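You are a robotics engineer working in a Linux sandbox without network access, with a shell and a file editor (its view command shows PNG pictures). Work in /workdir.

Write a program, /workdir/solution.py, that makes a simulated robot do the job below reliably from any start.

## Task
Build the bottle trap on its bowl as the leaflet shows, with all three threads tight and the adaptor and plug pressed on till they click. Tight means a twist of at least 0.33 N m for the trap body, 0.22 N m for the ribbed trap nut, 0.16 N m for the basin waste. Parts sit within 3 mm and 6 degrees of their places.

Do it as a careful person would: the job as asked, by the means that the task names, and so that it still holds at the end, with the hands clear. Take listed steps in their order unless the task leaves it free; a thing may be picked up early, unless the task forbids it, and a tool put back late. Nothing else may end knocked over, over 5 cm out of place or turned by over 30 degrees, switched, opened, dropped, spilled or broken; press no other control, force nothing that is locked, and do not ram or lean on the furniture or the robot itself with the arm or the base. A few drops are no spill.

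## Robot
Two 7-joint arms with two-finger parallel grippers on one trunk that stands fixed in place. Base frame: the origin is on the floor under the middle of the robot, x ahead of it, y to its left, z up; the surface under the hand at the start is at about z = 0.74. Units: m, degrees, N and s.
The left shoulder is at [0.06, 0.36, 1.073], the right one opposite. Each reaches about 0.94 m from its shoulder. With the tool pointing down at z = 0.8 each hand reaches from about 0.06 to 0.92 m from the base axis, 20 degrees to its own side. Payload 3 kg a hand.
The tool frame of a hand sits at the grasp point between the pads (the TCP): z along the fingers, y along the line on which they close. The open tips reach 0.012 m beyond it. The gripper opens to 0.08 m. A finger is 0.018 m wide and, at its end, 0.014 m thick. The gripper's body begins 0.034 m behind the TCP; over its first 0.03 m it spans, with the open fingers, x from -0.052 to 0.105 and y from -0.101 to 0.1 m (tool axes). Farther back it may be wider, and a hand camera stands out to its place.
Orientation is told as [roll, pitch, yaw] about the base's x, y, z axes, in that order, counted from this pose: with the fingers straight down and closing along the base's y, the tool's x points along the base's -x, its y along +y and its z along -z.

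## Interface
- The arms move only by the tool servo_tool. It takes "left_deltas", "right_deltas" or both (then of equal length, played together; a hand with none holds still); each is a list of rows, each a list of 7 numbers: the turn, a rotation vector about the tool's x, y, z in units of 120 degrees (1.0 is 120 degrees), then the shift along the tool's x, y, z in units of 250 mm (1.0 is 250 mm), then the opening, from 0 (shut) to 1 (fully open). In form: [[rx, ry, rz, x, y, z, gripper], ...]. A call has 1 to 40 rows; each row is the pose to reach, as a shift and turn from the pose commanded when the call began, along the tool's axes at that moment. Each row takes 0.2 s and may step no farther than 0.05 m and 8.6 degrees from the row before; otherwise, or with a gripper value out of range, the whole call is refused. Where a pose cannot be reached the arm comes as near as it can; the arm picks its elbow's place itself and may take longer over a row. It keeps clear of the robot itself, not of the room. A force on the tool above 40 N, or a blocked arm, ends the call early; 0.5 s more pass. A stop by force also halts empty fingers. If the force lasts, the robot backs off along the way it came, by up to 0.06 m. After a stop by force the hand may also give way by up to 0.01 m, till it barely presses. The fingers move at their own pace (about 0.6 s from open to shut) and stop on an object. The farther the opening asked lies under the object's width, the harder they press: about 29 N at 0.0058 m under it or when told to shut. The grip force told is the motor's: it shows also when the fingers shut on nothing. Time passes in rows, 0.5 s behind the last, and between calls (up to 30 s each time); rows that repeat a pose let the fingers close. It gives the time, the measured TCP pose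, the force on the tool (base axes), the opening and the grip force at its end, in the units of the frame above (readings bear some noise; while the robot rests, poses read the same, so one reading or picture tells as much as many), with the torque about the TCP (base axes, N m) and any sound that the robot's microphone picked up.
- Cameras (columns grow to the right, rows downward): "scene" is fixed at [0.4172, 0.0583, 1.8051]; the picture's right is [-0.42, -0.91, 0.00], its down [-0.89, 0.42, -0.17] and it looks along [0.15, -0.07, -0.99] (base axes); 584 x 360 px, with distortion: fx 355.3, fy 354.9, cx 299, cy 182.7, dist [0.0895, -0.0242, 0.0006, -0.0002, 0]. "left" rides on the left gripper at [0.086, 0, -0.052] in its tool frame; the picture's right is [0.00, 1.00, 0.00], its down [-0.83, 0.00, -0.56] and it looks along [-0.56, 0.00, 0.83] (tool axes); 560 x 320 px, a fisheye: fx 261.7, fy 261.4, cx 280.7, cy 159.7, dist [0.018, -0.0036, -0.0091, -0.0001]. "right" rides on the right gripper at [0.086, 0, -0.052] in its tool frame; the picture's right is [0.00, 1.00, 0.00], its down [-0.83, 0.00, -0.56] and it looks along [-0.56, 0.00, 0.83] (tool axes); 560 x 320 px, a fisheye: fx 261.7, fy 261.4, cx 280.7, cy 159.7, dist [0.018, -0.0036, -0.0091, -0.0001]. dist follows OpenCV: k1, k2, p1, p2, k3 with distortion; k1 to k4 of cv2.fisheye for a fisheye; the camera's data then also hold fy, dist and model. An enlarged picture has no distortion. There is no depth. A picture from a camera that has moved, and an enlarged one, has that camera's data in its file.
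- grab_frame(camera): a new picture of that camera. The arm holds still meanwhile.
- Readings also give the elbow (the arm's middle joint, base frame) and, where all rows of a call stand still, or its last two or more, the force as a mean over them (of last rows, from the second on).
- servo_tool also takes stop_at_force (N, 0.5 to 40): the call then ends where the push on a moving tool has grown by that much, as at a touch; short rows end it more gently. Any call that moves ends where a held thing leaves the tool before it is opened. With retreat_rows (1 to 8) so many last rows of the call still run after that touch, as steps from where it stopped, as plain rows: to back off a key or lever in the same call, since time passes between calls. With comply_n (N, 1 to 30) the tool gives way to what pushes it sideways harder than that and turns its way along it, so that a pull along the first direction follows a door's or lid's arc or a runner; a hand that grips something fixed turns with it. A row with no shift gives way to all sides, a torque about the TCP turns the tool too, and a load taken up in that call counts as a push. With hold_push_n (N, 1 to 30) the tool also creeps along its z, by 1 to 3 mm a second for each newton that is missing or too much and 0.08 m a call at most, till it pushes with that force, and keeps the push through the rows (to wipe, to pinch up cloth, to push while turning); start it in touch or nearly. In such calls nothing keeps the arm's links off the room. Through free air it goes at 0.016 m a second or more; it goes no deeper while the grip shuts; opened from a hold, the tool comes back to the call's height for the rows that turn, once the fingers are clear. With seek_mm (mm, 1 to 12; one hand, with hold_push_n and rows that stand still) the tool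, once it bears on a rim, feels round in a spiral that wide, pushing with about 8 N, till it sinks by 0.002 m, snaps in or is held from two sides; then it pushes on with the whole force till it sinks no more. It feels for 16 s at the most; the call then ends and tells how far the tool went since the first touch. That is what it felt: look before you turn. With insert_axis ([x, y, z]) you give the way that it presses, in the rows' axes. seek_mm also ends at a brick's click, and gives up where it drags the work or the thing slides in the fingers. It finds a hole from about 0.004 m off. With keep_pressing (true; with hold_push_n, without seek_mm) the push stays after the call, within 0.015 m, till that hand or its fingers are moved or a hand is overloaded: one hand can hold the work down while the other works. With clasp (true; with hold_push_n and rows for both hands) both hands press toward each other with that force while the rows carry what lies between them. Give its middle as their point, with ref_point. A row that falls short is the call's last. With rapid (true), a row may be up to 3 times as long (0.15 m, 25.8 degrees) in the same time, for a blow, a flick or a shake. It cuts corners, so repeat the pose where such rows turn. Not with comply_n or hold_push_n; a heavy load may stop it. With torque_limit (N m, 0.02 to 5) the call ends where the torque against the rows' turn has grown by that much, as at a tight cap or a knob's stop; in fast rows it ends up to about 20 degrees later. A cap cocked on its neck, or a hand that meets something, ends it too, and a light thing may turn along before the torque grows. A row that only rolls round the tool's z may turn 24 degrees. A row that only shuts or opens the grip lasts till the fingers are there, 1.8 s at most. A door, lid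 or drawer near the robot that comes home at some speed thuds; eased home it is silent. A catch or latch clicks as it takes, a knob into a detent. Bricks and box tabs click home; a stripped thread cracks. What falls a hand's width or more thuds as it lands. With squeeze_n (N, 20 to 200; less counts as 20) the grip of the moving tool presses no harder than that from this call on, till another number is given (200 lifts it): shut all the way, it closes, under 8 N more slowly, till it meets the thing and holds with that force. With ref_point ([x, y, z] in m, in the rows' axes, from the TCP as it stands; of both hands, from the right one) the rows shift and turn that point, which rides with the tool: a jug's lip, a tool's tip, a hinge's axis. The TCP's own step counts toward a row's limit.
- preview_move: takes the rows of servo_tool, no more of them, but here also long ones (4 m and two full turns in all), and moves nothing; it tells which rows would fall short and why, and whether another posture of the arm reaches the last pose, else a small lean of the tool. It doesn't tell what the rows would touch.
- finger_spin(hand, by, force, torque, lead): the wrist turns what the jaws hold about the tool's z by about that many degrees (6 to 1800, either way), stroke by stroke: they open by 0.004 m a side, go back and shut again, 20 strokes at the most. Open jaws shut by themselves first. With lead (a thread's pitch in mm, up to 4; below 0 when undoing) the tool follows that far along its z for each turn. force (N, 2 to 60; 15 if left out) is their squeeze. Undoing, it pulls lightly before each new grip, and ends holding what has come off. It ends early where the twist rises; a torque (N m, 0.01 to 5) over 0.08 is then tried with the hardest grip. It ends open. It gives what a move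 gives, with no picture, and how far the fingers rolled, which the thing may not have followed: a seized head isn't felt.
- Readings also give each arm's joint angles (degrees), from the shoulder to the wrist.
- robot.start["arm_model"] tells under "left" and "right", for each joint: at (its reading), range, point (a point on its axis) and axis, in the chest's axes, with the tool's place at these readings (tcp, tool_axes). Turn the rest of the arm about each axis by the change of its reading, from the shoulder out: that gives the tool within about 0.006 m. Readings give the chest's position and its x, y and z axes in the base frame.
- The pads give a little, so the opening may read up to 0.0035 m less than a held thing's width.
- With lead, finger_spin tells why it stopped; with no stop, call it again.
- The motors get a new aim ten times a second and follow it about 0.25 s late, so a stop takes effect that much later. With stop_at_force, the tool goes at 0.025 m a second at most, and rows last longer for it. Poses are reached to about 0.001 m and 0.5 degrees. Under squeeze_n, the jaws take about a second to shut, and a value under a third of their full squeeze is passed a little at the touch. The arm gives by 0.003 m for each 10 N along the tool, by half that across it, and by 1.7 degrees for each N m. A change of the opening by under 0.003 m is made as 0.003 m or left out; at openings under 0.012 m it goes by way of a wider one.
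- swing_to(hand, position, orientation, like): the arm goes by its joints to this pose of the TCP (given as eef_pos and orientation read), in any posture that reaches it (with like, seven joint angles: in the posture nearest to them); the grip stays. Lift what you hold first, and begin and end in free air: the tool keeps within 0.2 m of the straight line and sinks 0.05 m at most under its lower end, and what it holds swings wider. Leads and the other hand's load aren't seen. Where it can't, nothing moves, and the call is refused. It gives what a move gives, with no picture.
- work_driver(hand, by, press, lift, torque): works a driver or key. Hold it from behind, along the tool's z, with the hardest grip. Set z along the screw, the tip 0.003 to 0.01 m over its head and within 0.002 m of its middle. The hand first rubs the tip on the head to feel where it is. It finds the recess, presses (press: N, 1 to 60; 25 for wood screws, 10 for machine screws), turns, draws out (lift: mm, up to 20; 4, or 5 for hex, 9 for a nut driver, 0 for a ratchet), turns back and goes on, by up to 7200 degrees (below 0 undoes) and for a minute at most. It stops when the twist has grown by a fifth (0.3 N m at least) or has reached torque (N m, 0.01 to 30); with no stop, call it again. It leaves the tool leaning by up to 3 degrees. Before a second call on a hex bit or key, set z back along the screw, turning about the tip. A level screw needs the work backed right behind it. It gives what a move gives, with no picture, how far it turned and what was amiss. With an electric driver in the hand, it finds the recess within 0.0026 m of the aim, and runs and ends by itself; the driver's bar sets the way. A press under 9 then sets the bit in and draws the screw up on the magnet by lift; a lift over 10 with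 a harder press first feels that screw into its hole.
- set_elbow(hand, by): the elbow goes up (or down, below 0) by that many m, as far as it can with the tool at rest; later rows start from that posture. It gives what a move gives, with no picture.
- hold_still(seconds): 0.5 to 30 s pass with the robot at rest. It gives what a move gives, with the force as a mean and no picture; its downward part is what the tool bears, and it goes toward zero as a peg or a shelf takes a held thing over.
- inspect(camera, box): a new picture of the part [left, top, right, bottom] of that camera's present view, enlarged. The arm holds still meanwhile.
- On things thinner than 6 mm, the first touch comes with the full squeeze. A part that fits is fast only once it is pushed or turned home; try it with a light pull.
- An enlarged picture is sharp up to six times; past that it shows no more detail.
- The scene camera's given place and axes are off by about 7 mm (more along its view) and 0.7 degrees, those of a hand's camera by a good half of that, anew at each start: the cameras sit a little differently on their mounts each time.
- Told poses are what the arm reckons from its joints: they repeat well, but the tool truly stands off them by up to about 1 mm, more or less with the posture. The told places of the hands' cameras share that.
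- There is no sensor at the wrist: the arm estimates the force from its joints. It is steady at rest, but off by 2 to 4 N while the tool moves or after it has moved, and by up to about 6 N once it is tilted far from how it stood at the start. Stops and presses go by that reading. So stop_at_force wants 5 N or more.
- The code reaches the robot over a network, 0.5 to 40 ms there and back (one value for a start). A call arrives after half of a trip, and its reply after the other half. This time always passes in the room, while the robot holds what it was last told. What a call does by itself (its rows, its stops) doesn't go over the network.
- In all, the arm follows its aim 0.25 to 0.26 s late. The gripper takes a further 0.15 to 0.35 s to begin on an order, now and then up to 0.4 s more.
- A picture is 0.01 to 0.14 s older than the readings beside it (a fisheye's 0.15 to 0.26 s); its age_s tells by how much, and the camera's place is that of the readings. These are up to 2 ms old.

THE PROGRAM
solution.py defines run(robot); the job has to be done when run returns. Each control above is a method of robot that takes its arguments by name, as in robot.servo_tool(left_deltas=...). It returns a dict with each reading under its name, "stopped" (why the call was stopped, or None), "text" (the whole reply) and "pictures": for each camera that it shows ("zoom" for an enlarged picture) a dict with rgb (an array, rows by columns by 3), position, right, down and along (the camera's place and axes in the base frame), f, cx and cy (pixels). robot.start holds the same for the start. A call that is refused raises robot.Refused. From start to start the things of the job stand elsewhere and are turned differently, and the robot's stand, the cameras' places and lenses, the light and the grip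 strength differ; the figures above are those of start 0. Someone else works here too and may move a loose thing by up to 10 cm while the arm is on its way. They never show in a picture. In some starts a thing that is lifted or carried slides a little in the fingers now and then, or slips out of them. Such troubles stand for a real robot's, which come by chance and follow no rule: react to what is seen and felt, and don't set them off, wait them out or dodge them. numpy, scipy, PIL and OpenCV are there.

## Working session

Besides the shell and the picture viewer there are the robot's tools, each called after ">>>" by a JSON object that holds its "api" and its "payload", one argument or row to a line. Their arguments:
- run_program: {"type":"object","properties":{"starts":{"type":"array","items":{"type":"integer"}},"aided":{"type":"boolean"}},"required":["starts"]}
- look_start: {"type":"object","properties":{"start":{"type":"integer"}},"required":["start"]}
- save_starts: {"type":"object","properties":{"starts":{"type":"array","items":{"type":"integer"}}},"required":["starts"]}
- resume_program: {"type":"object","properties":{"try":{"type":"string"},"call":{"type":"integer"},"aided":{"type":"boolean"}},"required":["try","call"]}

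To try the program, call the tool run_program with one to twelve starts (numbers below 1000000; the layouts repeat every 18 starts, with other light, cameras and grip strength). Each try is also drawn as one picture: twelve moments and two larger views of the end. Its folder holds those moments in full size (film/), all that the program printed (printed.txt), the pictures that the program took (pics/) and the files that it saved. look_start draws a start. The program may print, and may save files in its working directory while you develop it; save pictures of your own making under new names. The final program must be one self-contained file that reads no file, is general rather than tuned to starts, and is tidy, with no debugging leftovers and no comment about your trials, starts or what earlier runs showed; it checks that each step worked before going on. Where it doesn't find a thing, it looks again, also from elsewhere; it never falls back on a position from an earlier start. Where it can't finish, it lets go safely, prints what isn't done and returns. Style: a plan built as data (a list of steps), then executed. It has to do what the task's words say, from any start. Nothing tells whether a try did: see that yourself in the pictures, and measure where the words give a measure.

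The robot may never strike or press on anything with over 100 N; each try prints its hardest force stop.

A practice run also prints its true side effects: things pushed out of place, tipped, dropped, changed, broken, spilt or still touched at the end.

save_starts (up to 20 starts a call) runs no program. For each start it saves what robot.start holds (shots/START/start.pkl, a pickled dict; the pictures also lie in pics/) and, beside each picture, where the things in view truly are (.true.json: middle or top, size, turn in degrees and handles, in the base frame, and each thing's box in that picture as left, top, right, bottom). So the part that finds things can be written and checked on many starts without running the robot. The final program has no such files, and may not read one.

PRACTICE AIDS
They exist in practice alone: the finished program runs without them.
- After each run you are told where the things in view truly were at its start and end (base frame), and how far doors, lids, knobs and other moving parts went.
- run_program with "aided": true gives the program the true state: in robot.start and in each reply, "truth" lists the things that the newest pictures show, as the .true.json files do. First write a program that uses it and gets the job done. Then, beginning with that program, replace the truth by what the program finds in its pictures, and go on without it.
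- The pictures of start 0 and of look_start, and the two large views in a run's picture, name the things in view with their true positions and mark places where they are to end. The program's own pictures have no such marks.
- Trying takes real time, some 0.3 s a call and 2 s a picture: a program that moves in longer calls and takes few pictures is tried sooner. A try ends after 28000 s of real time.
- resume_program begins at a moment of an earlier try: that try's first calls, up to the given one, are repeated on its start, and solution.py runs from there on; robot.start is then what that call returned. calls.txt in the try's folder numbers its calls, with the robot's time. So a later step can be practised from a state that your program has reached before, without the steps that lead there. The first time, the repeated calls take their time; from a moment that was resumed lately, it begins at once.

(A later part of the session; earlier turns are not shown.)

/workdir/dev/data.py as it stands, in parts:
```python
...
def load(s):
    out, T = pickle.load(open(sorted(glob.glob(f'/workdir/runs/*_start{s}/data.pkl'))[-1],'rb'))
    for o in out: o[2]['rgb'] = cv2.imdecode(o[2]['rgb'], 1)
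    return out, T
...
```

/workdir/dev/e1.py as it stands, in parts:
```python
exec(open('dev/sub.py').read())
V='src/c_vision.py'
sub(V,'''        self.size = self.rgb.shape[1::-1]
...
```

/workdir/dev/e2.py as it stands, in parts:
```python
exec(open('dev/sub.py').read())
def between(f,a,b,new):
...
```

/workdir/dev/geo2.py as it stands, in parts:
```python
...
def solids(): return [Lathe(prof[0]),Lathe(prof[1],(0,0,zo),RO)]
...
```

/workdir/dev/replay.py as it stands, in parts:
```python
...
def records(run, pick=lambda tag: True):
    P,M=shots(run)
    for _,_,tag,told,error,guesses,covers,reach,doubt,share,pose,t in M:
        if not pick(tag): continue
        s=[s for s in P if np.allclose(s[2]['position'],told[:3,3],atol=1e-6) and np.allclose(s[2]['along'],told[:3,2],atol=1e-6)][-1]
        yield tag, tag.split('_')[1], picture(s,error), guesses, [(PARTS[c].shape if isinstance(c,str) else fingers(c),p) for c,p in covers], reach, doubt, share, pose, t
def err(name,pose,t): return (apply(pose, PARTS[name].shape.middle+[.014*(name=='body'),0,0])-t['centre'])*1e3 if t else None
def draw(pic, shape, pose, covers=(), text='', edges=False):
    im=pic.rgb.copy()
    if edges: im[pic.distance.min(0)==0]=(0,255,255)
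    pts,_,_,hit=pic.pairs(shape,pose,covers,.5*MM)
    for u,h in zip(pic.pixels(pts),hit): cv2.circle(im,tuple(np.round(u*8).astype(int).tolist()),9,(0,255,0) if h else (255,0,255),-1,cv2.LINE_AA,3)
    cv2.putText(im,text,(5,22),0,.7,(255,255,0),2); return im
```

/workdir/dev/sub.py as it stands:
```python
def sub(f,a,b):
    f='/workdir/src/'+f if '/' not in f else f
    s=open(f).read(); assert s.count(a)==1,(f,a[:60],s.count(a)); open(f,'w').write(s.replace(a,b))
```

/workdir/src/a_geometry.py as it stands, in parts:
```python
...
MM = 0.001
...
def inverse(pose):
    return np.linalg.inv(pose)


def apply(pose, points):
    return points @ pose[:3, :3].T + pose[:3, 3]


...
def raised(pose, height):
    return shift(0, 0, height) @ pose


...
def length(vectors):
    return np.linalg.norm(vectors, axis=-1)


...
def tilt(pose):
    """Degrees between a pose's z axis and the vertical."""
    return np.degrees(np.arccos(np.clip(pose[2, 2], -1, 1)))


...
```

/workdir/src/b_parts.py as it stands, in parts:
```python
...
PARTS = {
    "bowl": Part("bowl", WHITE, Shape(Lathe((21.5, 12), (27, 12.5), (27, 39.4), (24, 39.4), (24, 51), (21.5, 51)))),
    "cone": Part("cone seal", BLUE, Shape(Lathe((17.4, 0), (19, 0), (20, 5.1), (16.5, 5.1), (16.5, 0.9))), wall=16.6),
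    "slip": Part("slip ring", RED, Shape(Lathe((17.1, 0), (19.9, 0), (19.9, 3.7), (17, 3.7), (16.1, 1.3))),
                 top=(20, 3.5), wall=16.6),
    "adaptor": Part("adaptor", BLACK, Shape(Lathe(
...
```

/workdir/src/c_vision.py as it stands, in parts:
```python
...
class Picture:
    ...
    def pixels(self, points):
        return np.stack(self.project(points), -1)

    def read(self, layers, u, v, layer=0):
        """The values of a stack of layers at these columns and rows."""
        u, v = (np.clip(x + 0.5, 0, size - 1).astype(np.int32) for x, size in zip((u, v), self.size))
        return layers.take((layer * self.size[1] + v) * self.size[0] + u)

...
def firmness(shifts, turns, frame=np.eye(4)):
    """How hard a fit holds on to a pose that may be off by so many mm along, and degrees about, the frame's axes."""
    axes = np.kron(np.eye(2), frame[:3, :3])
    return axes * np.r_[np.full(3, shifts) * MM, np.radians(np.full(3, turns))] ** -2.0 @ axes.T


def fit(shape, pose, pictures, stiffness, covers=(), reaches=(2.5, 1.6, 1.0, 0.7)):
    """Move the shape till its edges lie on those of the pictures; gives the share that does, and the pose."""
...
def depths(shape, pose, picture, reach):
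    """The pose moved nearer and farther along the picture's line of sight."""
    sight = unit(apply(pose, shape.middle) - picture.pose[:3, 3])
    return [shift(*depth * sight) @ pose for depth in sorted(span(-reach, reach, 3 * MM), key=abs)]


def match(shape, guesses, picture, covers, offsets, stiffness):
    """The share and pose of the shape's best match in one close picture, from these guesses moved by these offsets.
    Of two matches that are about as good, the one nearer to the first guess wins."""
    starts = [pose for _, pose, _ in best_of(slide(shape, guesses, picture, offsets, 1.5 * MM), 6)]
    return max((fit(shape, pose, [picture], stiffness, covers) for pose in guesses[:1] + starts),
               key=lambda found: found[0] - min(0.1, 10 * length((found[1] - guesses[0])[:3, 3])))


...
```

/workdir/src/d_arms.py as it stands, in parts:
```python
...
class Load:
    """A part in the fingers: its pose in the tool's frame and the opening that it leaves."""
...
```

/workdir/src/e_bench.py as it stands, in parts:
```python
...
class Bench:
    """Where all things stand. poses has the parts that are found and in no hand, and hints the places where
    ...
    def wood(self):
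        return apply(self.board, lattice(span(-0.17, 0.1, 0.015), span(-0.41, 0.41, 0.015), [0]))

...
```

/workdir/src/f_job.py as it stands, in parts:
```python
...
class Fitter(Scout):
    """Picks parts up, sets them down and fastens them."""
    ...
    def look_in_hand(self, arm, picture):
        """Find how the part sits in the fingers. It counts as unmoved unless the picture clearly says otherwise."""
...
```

```bash
cd /workdir && cat > dev/r6.py <<'E'
exec(open('/workdir/dev/replay.py').read())
class FA: pass
only=os.environ.get('ONLY') if (os:=__import__('os')) else None
for run in sys.argv[1:]:
    st=pickle.load(open(f'/workdir/runs/{run}/state1.pkl','rb'))
    F=Fitter.__new__(Fitter); F.bench=B=Bench(); B.board=st['bench']['board']
    for tag,n,p,g,c,reach,d,share,pose,t in records(run, lambda tag: int(tag[2:5])>24 and (not only or only in tag)):
        hand = (reach in (7,49) and d in (441,2205)) if isinstance(reach,int) else abs(reach-.009)<1e-6
        if not hand or not t: continue
        F.covers=lambda *a: c; t0=time.time(); arm=FA()
        fg=[(o,pl) for o,pl in c if len(o.solids)==8]; o,pl=min(fg,key=lambda f:length(f[1][:3,3]-apply(g[0],PARTS[n].shape.middle)))
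        arm.pose=pl; arm.load=Load(n,inverse(pl)@g[0],2*o.solids[0].low[1]); F.look_in_hand(arm,p); new=pl@arm.load.pose
        R=lambda v: v@pl[:3,:3]*[-1,1,-1]
        print(run[4:],tag,'lean %.0f'%(180-tilt(pl)),'guess',R(err(n,g[0],t)),'old',R(err(n,pose,t)),'%.0f'%tilt(pose),'new',R(err(n,new,t)),round(tilt(new)),t['tilt'])
E
for r in 029_start3 029_start8 030_start19 030_start20 030_start25 030_start26; do python3 dev/r6.py $r > /tmp/r6_$r.txt 2>&1 & done; wait; cat /tmp/r6_0*.txt | sed 's/  */ /g'; nproc
```

```text
start3 ov030_seal lean 0 guess [ 0.1 -1.3 2.1] old [ 1.1 0.3 -1.5] 4 new [ 1.1 0.3 -1.5] 4 4
start3 ov034_dip lean 119 guess [1.8 1. 5.6] old [-1.3 1.1 1.4] 91 new [-1.4 1.1 1.5] 91 91
start3 ov036_dip lean 0 guess [ 0.3 0.1 -1.2] old [ 0.5 -0.3 -1.5] 0 new [ 0.3 -0.2 -1.3] 0 1
start3 ov040_pipe lean 1 guess [ 1.1 -0.2 -0.2] old [ 1.4 0. -0.3] 0 new [ 1.2 0. -0.2] 0 0
start3 ov042_body lean 75 guess [-0.7 -0. 1.4] old [-1.3 0.8 1.3] 1 new [-1.2 0.7 1.3] 1 1
start3 ov043_body lean 75 guess [-1.5 0.8 1.3] old [-1.1 1. 1.4] 0 new [-1.2 1. 1.4] 0 1
start3 ov049_pipe lean 0 guess [ 0.4 -0.5 -0.4] old [ 0.7 -0.6 0.9] 1 new [ 0.7 -0.6 0.1] 1 0
start3 ov051_pipe lean 1 guess [ 0.7 -0.5 -0. ] old [ 1.3 -0.7 0. ] 1 new [ 0.8 -0.6 0.2] 0 0
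start3 ov057_cone lean 0 guess [1.6 0. 5.4] old [-0.7 0.5 2.2] 14 new [ 1.3 0.1 -0.2] 14 14
start3 ov059_cone lean 13 guess [-1.5 0.6 3.1] old [-0.6 0.3 2.6] 1 new [0.1 0.2 1.1] 1 1
start3 ov063_slip lean 0 guess [-0.2 0.3 -1.1] old [-0.5 0.4 2.1] 1 new [0.9 0.3 0.5] 1 1
start3 ov065_slip lean 1 guess [-0.1 0.3 0.7] old [-3. 0.1 3.3] 14 new [0.6 0. 0.1] 14 14
start3 ov067_slip lean 15 guess [-3. -0.2 3.6] old [-3.2 -0.1 3.7] 0 new [ 0.9 -0.3 0.1] 1 1
start3 ov069_slip lean 15 guess [-3.1 -0.2 3.3] old [-1.2 0.1 1.9] 0 new [ 1.2 -0. -0.6] 1 1
start3 ov071_slip lean 14 guess [-2.7 0.8 4. ] old [-10.4 -0.2 8.8] 6 new [ 3.2 0.8 -0.9] 3 4
start8 ov031_seal lean 0 guess [-0.1 -0.2 -0.2] old [-1.4 0.9 -0.2] 4 new [-1.6 0.8 -0. ] 4 3
start8 ov035_dip lean 0 guess [-0.4 1.5 -0.7] old [-0.8 0.8 -0.5] 0 new [-0.4 0.9 -0.7] 0 0
start8 ov039_body lean 60 guess [-1.1 0. 0.9] old [ 0.4 -0.6 1.2] 1 new [ 0.3 -0.5 1.2] 1 1
start8 ov045_pipe lean 0 guess [ 1. 0.7 -0.3] old [ 0.3 0.7 -0.2] 0 new [ 1. 0.7 -0.4] 1 0
start8 ov047_pipe lean 0 guess [-0.4 1.7 0.2] old [-0.4 1.4 0.7] 0 new [-0.3 1.4 0.4] 0 0
start8 ov051_cone lean 0 guess [-0.6 1.1 6.8] old [-1.2 0.9 0.5] 1 new [-0.5 0.7 -0.9] 1 1
start8 ov055_slip lean 15 guess [ 0.3 1.9 -1. ] old [-0.9 1.4 1.4] 4 new [ 1.3 1.6 -0.9] 3 4
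start8 ov057_slip lean 15 guess [-1.6 0.3 1.3] old [15.5 2.8 -6.8] 17 new [ 6.9 0.3 -2.9] 16 22
start8 ov059_slip lean 32 guess [15.9 2. -7.3] old [ 33.1 -0.2 -18. ] 0 new [10.3 2. -7.5] 6 5
start8 ov063_nut lean 45 guess [ 0.3 0. -1.3] old [-0.5 -0.6 0.9] 17 new [-0.3 -0.5 0.7] 15 1
start8 ov065_nut lean 62 guess [-0.6 0.2 1.3] old [0.4 0.2 0.3] 0 new [-0.5 0.1 1.4] 0 17
start8 ov067_nut lean 63 guess [0.5 0.4 0.1] old [ 0.7 0.3 -1.8] 12 new [ 0.4 0.4 -0.1] 0 18
start8 ov069_nut lean 52 guess [ 1.1 -0.2 -1.4] old [ 1.1 -0. -0.7] 7 new [ 1.1 -0. -1.4] 0 7
start8 ov071_nut lean 58 guess [ 1.2 0.2 -0.8] old [ 1.8 -0.5 -1.6] 1 new [ 1.2 -0.2 -0.9] 0 10
start8 ov077_adaptor lean 0 guess [ 1.2 1.2 -0.9] old [-0.5 1.4 0.3] 1 new [ 1.1 1.3 -0.6] 0 0
start19 ov029_seal lean 13 guess [ 0.7 -1.2 -2.1] old [ 0.3 0.6 -0. ] 1 new [ 0.3 0.6 -0. ] 1 1
start19 ov033_dip lean 0 guess [ 0.5 -0. -0.3] old [0.5 0.3 0.4] 1 new [0.7 0.3 0.1] 1 0
start19 ov038_body lean 30 guess [1.7 0.6 1.5] old [ 1.3 0.2 -0.9] 1 new [ 1.3 0.2 -0.9] 1 0
start19 ov045_pipe lean 0 guess [ 0.7 -0.4 -0.5] old [ 0.7 -0.3 -0.3] 0 new [ 0.7 -0.3 -0.4] 0 0
start19 ov050_cone lean 0 guess [0. 1.1 0.5] old [ 0.8 -0.1 -0.2] 1 new [ 0.8 -0.1 -0.2] 1 1
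start19 ov054_slip lean 0 guess [-0.2 1.1 -2.3] old [ 2.2 0.7 -2. ] 3 new [ 2.2 0.7 -2. ] 3 4
start20 ov029_seal lean 17 guess [ 0.4 3.4 -6.3] old [ 0.2 -0.5 -0.4] 15 new [ 0.2 -0.5 -0.4] 15 15
start20 ov031_seal lean 1 guess [ 0.7 -0.6 0.2] old [ 0.5 -0.2 0. ] 0 new [ 0.5 -0.2 0. ] 0 0
start20 ov035_dip lean 0 guess [-0. 0.1 -0.1] old [ 0.6 -0.1 -0.2] 1 new [ 0.3 -0.1 0.1] 1 0
start20 ov040_body lean 60 guess [-1.1 -0. 0.3] old [ 0.2 -0.3 -0.5] 1 new [ 0.2 -0.3 -0.5] 1 1
start20 ov044_body lean 1 guess [ 0. -0.4 -0.3] old [-0.6 -0.7 -0.1] 0 new [-0.3 -0.7 -0.2] 0 0
start20 ov051_pipe lean 0 guess [ 0.9 -0. -0.9] old [ 1. -0.3 -0.4] 0 new [ 1. -0.3 -0.6] 0 0
start20 ov056_cone lean 0 guess [ 0.2 0.8 -1.1] old [ 1.1 -0.2 -0.6] 4 new [ 1.1 -0.2 -0.6] 4 4
start20 ov060_slip lean 0 guess [ 0.2 -0.6 0.2] old [ 1. -0.7 -0.4] 0 new [ 0.3 -0.7 0.1] 1 0
start20 ov065_nut lean 0 guess [ 0.6 0.2 -0.9] old [-0.3 -0.6 0.3] 0 new [ 0.7 -0.5 -0.5] 1 0
start20 ov072_adaptor lean 0 guess [ 0.3 0.5 -0.1] old [ 0.1 -0.3 0.2] 1 new [ 0.3 -0.2 0.1] 1 0
start20 ov079_waste lean 0 guess [-0.1 0.4 -0.4] old [-0.1 -0.5 0.4] 0 new [ 0.1 -0.5 0.2] 0 0
start20 ov089_plug lean 0 guess [-0.1 -0.2 -0.1] old [0.3 0.1 0.6] 0 new [0.3 0. 0.5] 0 0
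start25 ov034_seal lean 8 guess [-0.4 -2.5 -3.1] old [-0.7 -0.1 -0.2] 8 new [-0.7 -0.1 -0.2] 8 8
start26 ov028_seal lean 11 guess [-0.3 -2.7 -3.3] old [ 0.2 -0.4 -0.8] 8 new [ 0.2 -0.4 -0.8] 8 7
start26 ov032_dip lean 0 guess [ 0.6 -0.4 -0.6] old [ 1. -0.8 -1. ] 1 new [ 0.7 -0.8 -0.6] 0 0
start26 ov037_body lean 60 guess [ 0.9 -0.6 0. ] old [-0.2 -1.5 -0.9] 1 new [-0. -1.4 -0.7] 0 0
start26 ov040_body lean 0 guess [ 0.3 -0.8 -0. ] old [ 0.3 -0.9 -0.1] 0 new [ 0.2 -0.9 -0.1] 0 0
start26 ov049_pipe lean 0 guess [-0.8 -0.1 -0.7] old [-1.8 -0.6 0.4] 1 new [-0.9 -0.5 -0.7] 1 0
start26 ov054_cone lean 0 guess [-0.3 -0.1 0. ] old [ 1. -0.5 -1.5] 0 new [ 1. -0.5 -1.5] 0 0
start26 ov058_slip lean 15 guess [-0.2 0.3 0. ] old [ 0.1 -0.1 -1.1] 1 new [-0.4 -0.1 -0.6] 1 0
start26 ov063_nut lean 15 guess [ 0.5 -0.3 -1. ] old [ 0.6 -0.4 -0.8] 1 new [ 0.6 -0.4 -0.8] 1 0
start26 ov071_adaptor lean 0 guess [-0.5 0.4 -0.7] old [-0.3 -0.4 -0.6] 1 new [-0.4 -0.3 -0.6] 1 0
start26 ov078_waste lean 1 guess [ 0.4 -1. -0.7] old [-0.1 -1.7 -0. ] 0 new [ 0.4 -1.6 -0.3] 0 1
start26 ov088_plug lean 30 guess [-0.3 0.6 -0.1] old [ 1.1 0.8 -0.1] 0 new [0.1 0.6 0.4] 1 0
2
```

```bash
cd /workdir && cat > /tmp/t1.py <<'E'
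exec(open('/workdir/dev/replay.py').read())
run='030_start19'
st=pickle.load(open(f'/workdir/runs/{run}/state1.pkl','rb')); B=Bench(); B.board=st['bench']['board']
for tag,n,p,g,c,reach,d,share,pose,t in records(run, lambda tag: 'ov054' in tag):
    q=p.only(PARTS[n],B.wood()); sh=PARTS[n].shape; ims=[]
    for dp in depths(sh,pose,p,.006):
        for stiff in (firmness(3,6),firmness(.15,6)):
            s,r=fit(sh,dp,[q],stiff,c); print(err(n,dp,t),'->',round(s,2),err(n,r,t),round(tilt(r),1))
    for dz in (0,.001,.002,.003):
        s,r=fit(sh,raised(g[0],dz),[q],firmness((.15,.15,3),6),c); print('vert',round(s,2),err(n,r,t),round(tilt(r),1),r[:3,2].round(3)*57)
    a=draw(q,sh,pose,c,'found',True); b=draw(q,sh,r,c,'vert',True)
    u=p.pixels(apply(pose,sh.middle))[0].astype(int)
    im=np.vstack([cv2.resize(x[u[1]-90:u[1]+90,u[0]-150:u[0]+150],None,fx=3,fy=3,interpolation=cv2.INTER_CUBIC) for x in (p.rgb,a,b)])
    cv2.imwrite('/workdir/view/a.png',im[...,::-1])
E
python3 /tmp/t1.py
```

```text
[ 2.2  0.7 -1.9] -> 0.83 [ 0.7  0.4 -0.9] 4.5
[ 2.2  0.7 -1.9] -> 0.77 [ 2.2  0.6 -1.9] 4.6
[-0.4  0.6 -0.4] -> 0.82 [ 0.3  0.4 -0.7] 4.5
[-0.4  0.6 -0.4] -> 0.78 [-0.3  0.5 -0.4] 4.6
[ 4.8  0.8 -3.5] -> 0.8 [ 1.4  0.4 -1.3] 4.5
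[ 4.8  0.8 -3.5] -> 0.62 [ 4.8  0.8 -3.4] 4.9
[-3.   0.5  1.1] -> 0.81 [-0.2  0.4 -0.4] 4.5
[-3.   0.5  1.1] -> 0.71 [-2.9  0.5  1.1] 4.9
[ 7.4  0.9 -5. ] -> 0.76 [ 2.8  0.5 -2.2] 4.6
[ 7.4  0.9 -5. ] -> 0.52 [ 7.4  0.9 -5. ] 5.2
vert 0.3 [-0.2  1.1 -2.3] 1.1 [-1.   0.2 57. ]
vert 0.57 [-0.2  1.  -0.5] 3.5 [ 0.3  3.4 56.9]
vert 0.65 [-0.2  1.  -0.4] 5.0 [-0.1  5.  56.8]
vert 0.56 [-0.2  1.1  0.1] 2.3 [-1.6  1.6 56.9]
```

View /workdir/view/a.png

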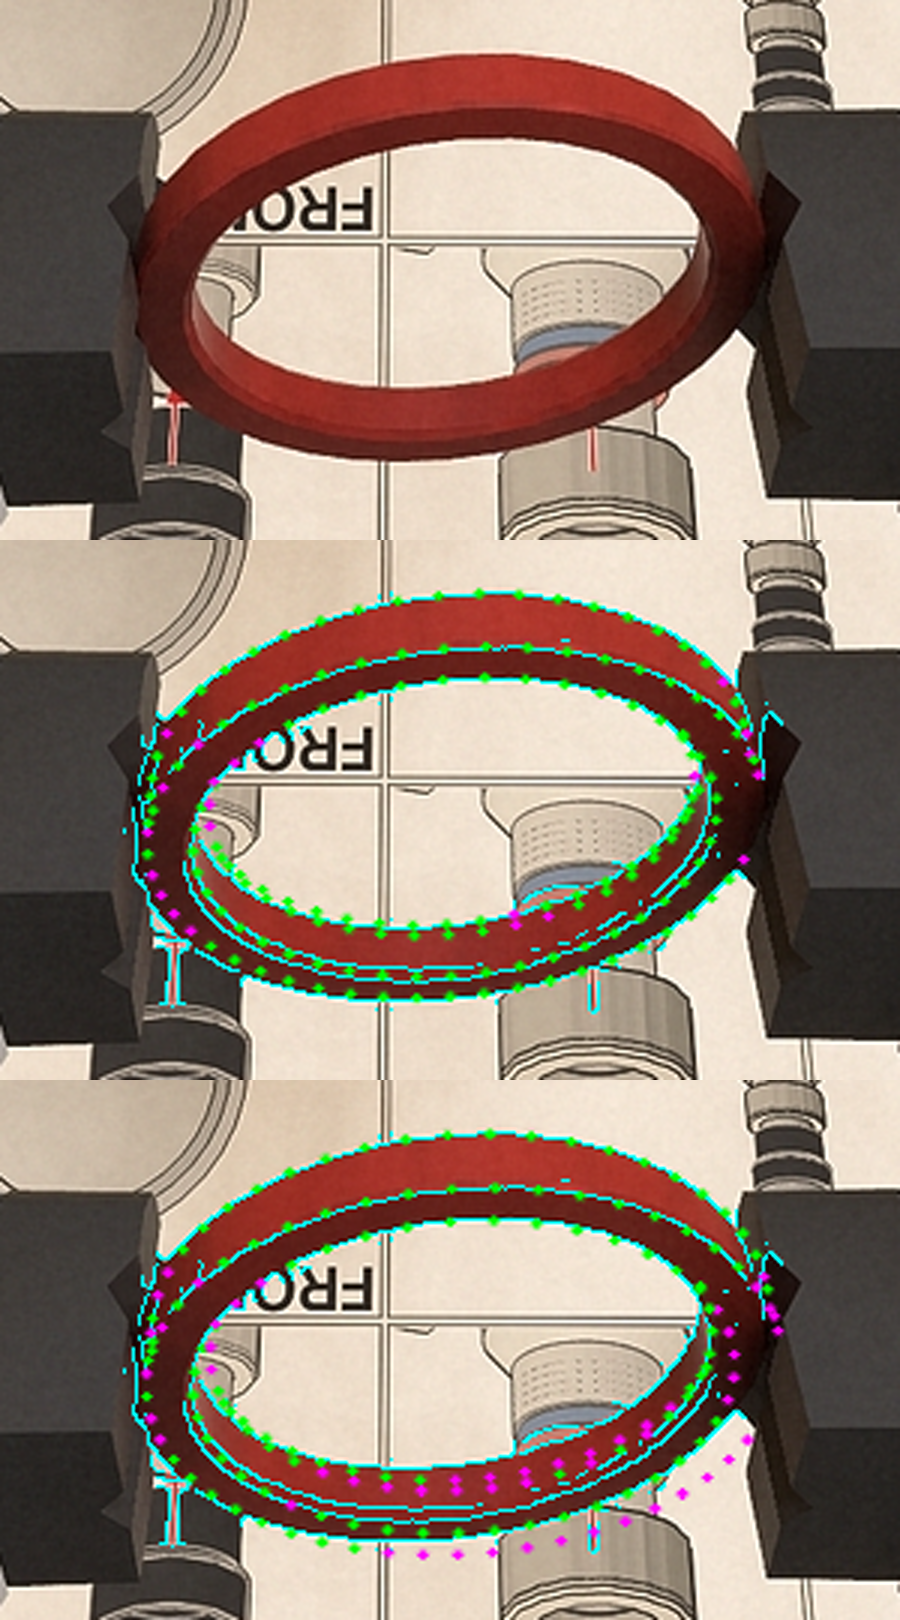

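```bash
cd /workdir && cp -r src dev/src_ctx5 && python3 - <<'E'
exec(open('dev/sub.py').read())
sub('c_vision.py','''    return max((fit(shape, pose, [picture], stiffness, covers) for pose in guesses[:1] + starts),
               key=lambda found: found[0] - min(0.1, 10 * length((found[1] - guesses[0])[:3, 3])))
''','''
    def best(poses):
        return max((fit(shape, pose, [picture], stiffness, covers) for pose in poses),
                   key=lambda found: found[0] - min(0.1, 10 * length((found[1] - guesses[0])[:3, 3])))

    found = best(guesses[:1] + starts)
    return best([found[1], *depths(shape, found[1], picture, 3 * MM)[1:]]) if len(offsets) > 1 else found
''')
E
for r in 029_start3 029_start8 030_start19 030_start20 030_start25 030_start26; do python3 dev/r6.py $r > /tmp/r6b_$r.txt 2>&1 & done; wait; paste -d' ' <(cat /tmp/r6_0*.txt | sed 's/guess.*new//') <(cat /tmp/r6b_0*.txt | sed 's/.*new/=>/') | sed 's/  */ /g'
```

```text
start3 ov030_seal lean 0 [ 1.1 0.3 -1.5] 4 4 => [ 0.7 0.1 -1.2] 4 4
start3 ov034_dip lean 119 [-1.4 1.1 1.5] 91 91 => [-1.4 1.1 1.5] 91 91
start3 ov036_dip lean 0 [ 0.3 -0.2 -1.3] 0 1 => [ 0.3 -0.2 -1.3] 0 1
start3 ov040_pipe lean 1 [ 1.2 0. -0.2] 0 0 => [ 1.2 0. -0.2] 0 0
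start3 ov042_body lean 75 [-1.2 0.7 1.3] 1 1 => [-1.2 0.7 1.3] 1 1
start3 ov043_body lean 75 [-1.2 1. 1.4] 0 1 => [-1.2 1. 1.4] 0 1
start3 ov049_pipe lean 0 [ 0.7 -0.6 0.1] 1 0 => [ 0.7 -0.6 0.1] 1 0
start3 ov051_pipe lean 1 [ 0.8 -0.6 0.2] 0 0 => [ 0.8 -0.6 0.2] 0 0
start3 ov057_cone lean 0 [ 1.3 0.1 -0.2] 14 14 => [ 1.3 0. -0.2] 14 14
start3 ov059_cone lean 13 [0.1 0.2 1.1] 1 1 => [0.4 0.2 0.9] 1 1
start3 ov063_slip lean 0 [0.9 0.3 0.5] 1 1 => [0.7 0.3 0.6] 1 1
start3 ov065_slip lean 1 [0.6 0. 0.1] 14 14 => [ 0.9 -0. -0.2] 13 14
start3 ov067_slip lean 15 [ 0.9 -0.3 0.1] 1 1 => [ 0.5 -0.3 0.3] 1 1
start3 ov069_slip lean 15 [ 1.2 -0. -0.6] 1 1 => [ 1.3 0. -0.6] 1 1
start3 ov071_slip lean 14 [ 3.2 0.8 -0.9] 3 4 => [1. 0.8 0.6] 4 4
start8 ov031_seal lean 0 [-1.6 0.8 -0. ] 4 3 => [-1.8 0.7 0.1] 4 3
start8 ov035_dip lean 0 [-0.4 0.9 -0.7] 0 0 => [-0.4 0.9 -0.7] 0 0
start8 ov039_body lean 60 [ 0.3 -0.5 1.2] 1 1 => [ 0.4 -0.6 1.2] 1 1
start8 ov045_pipe lean 0 [ 1. 0.7 -0.4] 1 0 => [ 1. 0.7 -0.4] 1 0
start8 ov047_pipe lean 0 [-0.3 1.4 0.4] 0 0 => [-0.3 1.4 0.4] 0 0
start8 ov051_cone lean 0 [-0.5 0.7 -0.9] 1 1 => [-0.4 0.7 -0.9] 1 1
start8 ov055_slip lean 15 [ 1.3 1.6 -0.9] 3 4 => [ 1.4 1.4 -0.9] 3 4
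start8 ov057_slip lean 15 [ 6.9 0.3 -2.9] 16 22 => [ 4.2 0.3 -1.2] 16 22
start8 ov059_slip lean 32 [10.3 2. -7.5] 6 5 => [11.9 2.1 -8.6] 6 5
start8 ov063_nut lean 45 [-0.3 -0.5 0.7] 15 1 => [-0.5 -0.6 0.9] 16 1
start8 ov065_nut lean 62 [-0.5 0.1 1.4] 0 17 => [-0.5 0.1 1.4] 0 17
start8 ov067_nut lean 63 [ 0.4 0.4 -0.1] 0 18 => [ 0.4 0.4 -0.1] 0 18
start8 ov069_nut lean 52 [ 1.1 -0. -1.4] 0 7 => [ 1.1 -0. -1.4] 0 7
start8 ov071_nut lean 58 [ 1.2 -0.2 -0.9] 0 10 => [ 1.2 -0.2 -0.9] 0 10
start8 ov077_adaptor lean 0 [ 1.1 1.3 -0.6] 0 0 => [ 1.1 1.3 -0.6] 0 0
start19 ov029_seal lean 13 [ 0.3 0.6 -0. ] 1 1 => [ 0.5 0.6 -0.1] 1 1
start19 ov033_dip lean 0 [0.7 0.3 0.1] 1 0 => [0.7 0.3 0.1] 1 0
start19 ov038_body lean 30 [ 1.3 0.2 -0.9] 1 0 => [ 1.3 0.1 -0.8] 1 0
start19 ov045_pipe lean 0 [ 0.7 -0.3 -0.4] 0 0 => [ 0.7 -0.3 -0.4] 0 0
start19 ov050_cone lean 0 [ 0.8 -0.1 -0.2] 1 1 => [ 1.3 -0.2 -0.6] 1 1
start19 ov054_slip lean 0 [ 2.2 0.7 -2. ] 3 4 => [ 0.8 0.4 -1. ] 4 4
start20 ov029_seal lean 17 [ 0.2 -0.5 -0.4] 15 15 => [ 0.4 -0.6 -0.5] 15 15
start20 ov031_seal lean 1 [ 0.5 -0.2 0. ] 0 0 => [ 0.5 -0.2 0. ] 0 0
start20 ov035_dip lean 0 [ 0.3 -0.1 0.1] 1 0 => [ 0.3 -0.1 0.1] 1 0
start20 ov040_body lean 60 [ 0.2 -0.3 -0.5] 1 1 => [ 0.3 -0.5 -0.5] 2 1
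start20 ov044_body lean 1 [-0.3 -0.7 -0.2] 0 0 => [-0.3 -0.7 -0.2] 0 0
start20 ov051_pipe lean 0 [ 1. -0.3 -0.6] 0 0 => [ 1. -0.3 -0.6] 0 0
start20 ov056_cone lean 0 [ 1.1 -0.2 -0.6] 4 4 => [ 1.2 -0.2 -0.7] 4 4
start20 ov060_slip lean 0 [ 0.3 -0.7 0.1] 1 0 => [ 0.3 -0.7 0.1] 1 0
start20 ov065_nut lean 0 [ 0.7 -0.5 -0.5] 1 0 => [-0.1 -0.8 0.2] 0 0
start20 ov072_adaptor lean 0 [ 0.3 -0.2 0.1] 1 0 => [ 0.3 -0.2 0.1] 1 0
start20 ov079_waste lean 0 [ 0.1 -0.5 0.2] 0 0 => [ 0.1 -0.5 0.2] 0 0
start20 ov089_plug lean 0 [0.3 0. 0.5] 0 0 => [0.3 0. 0.5] 0 0
start25 ov034_seal lean 8 [-0.7 -0.1 -0.2] 8 8 => [-0.2 0.2 -0.6] 8 8
start26 ov028_seal lean 11 [ 0.2 -0.4 -0.8] 8 7 => [ 0.1 -0.5 -0.7] 8 7
start26 ov032_dip lean 0 [ 0.7 -0.8 -0.6] 0 0 => [ 0.7 -0.8 -0.6] 0 0
start26 ov037_body lean 60 [-0. -1.4 -0.7] 0 0 => [-0. -1.4 -0.7] 0 0
start26 ov040_body lean 0 [ 0.2 -0.9 -0.1] 0 0 => [ 0.2 -0.9 -0.1] 0 0
start26 ov049_pipe lean 0 [-0.9 -0.5 -0.7] 1 0 => [-0.9 -0.5 -0.7] 1 0
start26 ov054_cone lean 0 [ 1. -0.5 -1.5] 0 0 => [ 0.8 -0.5 -1.4] 0 0
start26 ov058_slip lean 15 [-0.4 -0.1 -0.6] 1 0 => [-0.4 -0.1 -0.6] 1 0
start26 ov063_nut lean 15 [ 0.6 -0.4 -0.8] 1 0 => [ 0.6 -0.4 -0.8] 1 0
start26 ov071_adaptor lean 0 [-0.4 -0.3 -0.6] 1 0 => [-0.4 -0.3 -0.6] 1 0
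start26 ov078_waste lean 1 [ 0.4 -1.6 -0.3] 0 1 => [ 0.4 -1.6 -0.3] 0 1
start26 ov088_plug lean 30 [0.1 0.6 0.4] 1 0 => [0.1 0.6 0.4] 1 0
```

```bash
cd /workdir && cat > /tmp/t1.py <<'E'
exec(open('/workdir/dev/replay.py').read())
run='029_start8'; ims=[]
for tag,n,p,g,c,reach,d,share,pose,t in records(run, lambda tag: tag[2:5] in ('063','065','067')):
    sh=PARTS[n].shape
    s1,r1=fit(sh,g[0],[p],firmness(.4,1),c); s2,r2=fit(sh,pose,[p],firmness(3,6),c)
    print(tag,round(s1,2),err(n,r1,t),round(tilt(r1)),round(s2,2),err(n,r2,t),round(tilt(r2)),t['tilt'])
    ims.append(np.hstack([p.rgb,draw(p,sh,r1,c,'unmoved',True),draw(p,sh,r2,c,'moved',True)]))
cv2.imwrite('/workdir/view/a.png',np.vstack(ims[:2])[...,::-1])
E
python3 /tmp/t1.py
```

```text
ov063_nut 0.48 [ 0.2  1.  -1.1] 0 0.7 [-0.7  0.   1.3] 17 1
ov065_nut 0.7 [ 0.1 -1.   1.1] 0 0.66 [ 0.2 -0.5 -0.4] 1 17
ov067_nut 0.7 [ 0.4 -0.  -0.4] 0 0.74 [-0.   1.4 -1.5] 12 18
```

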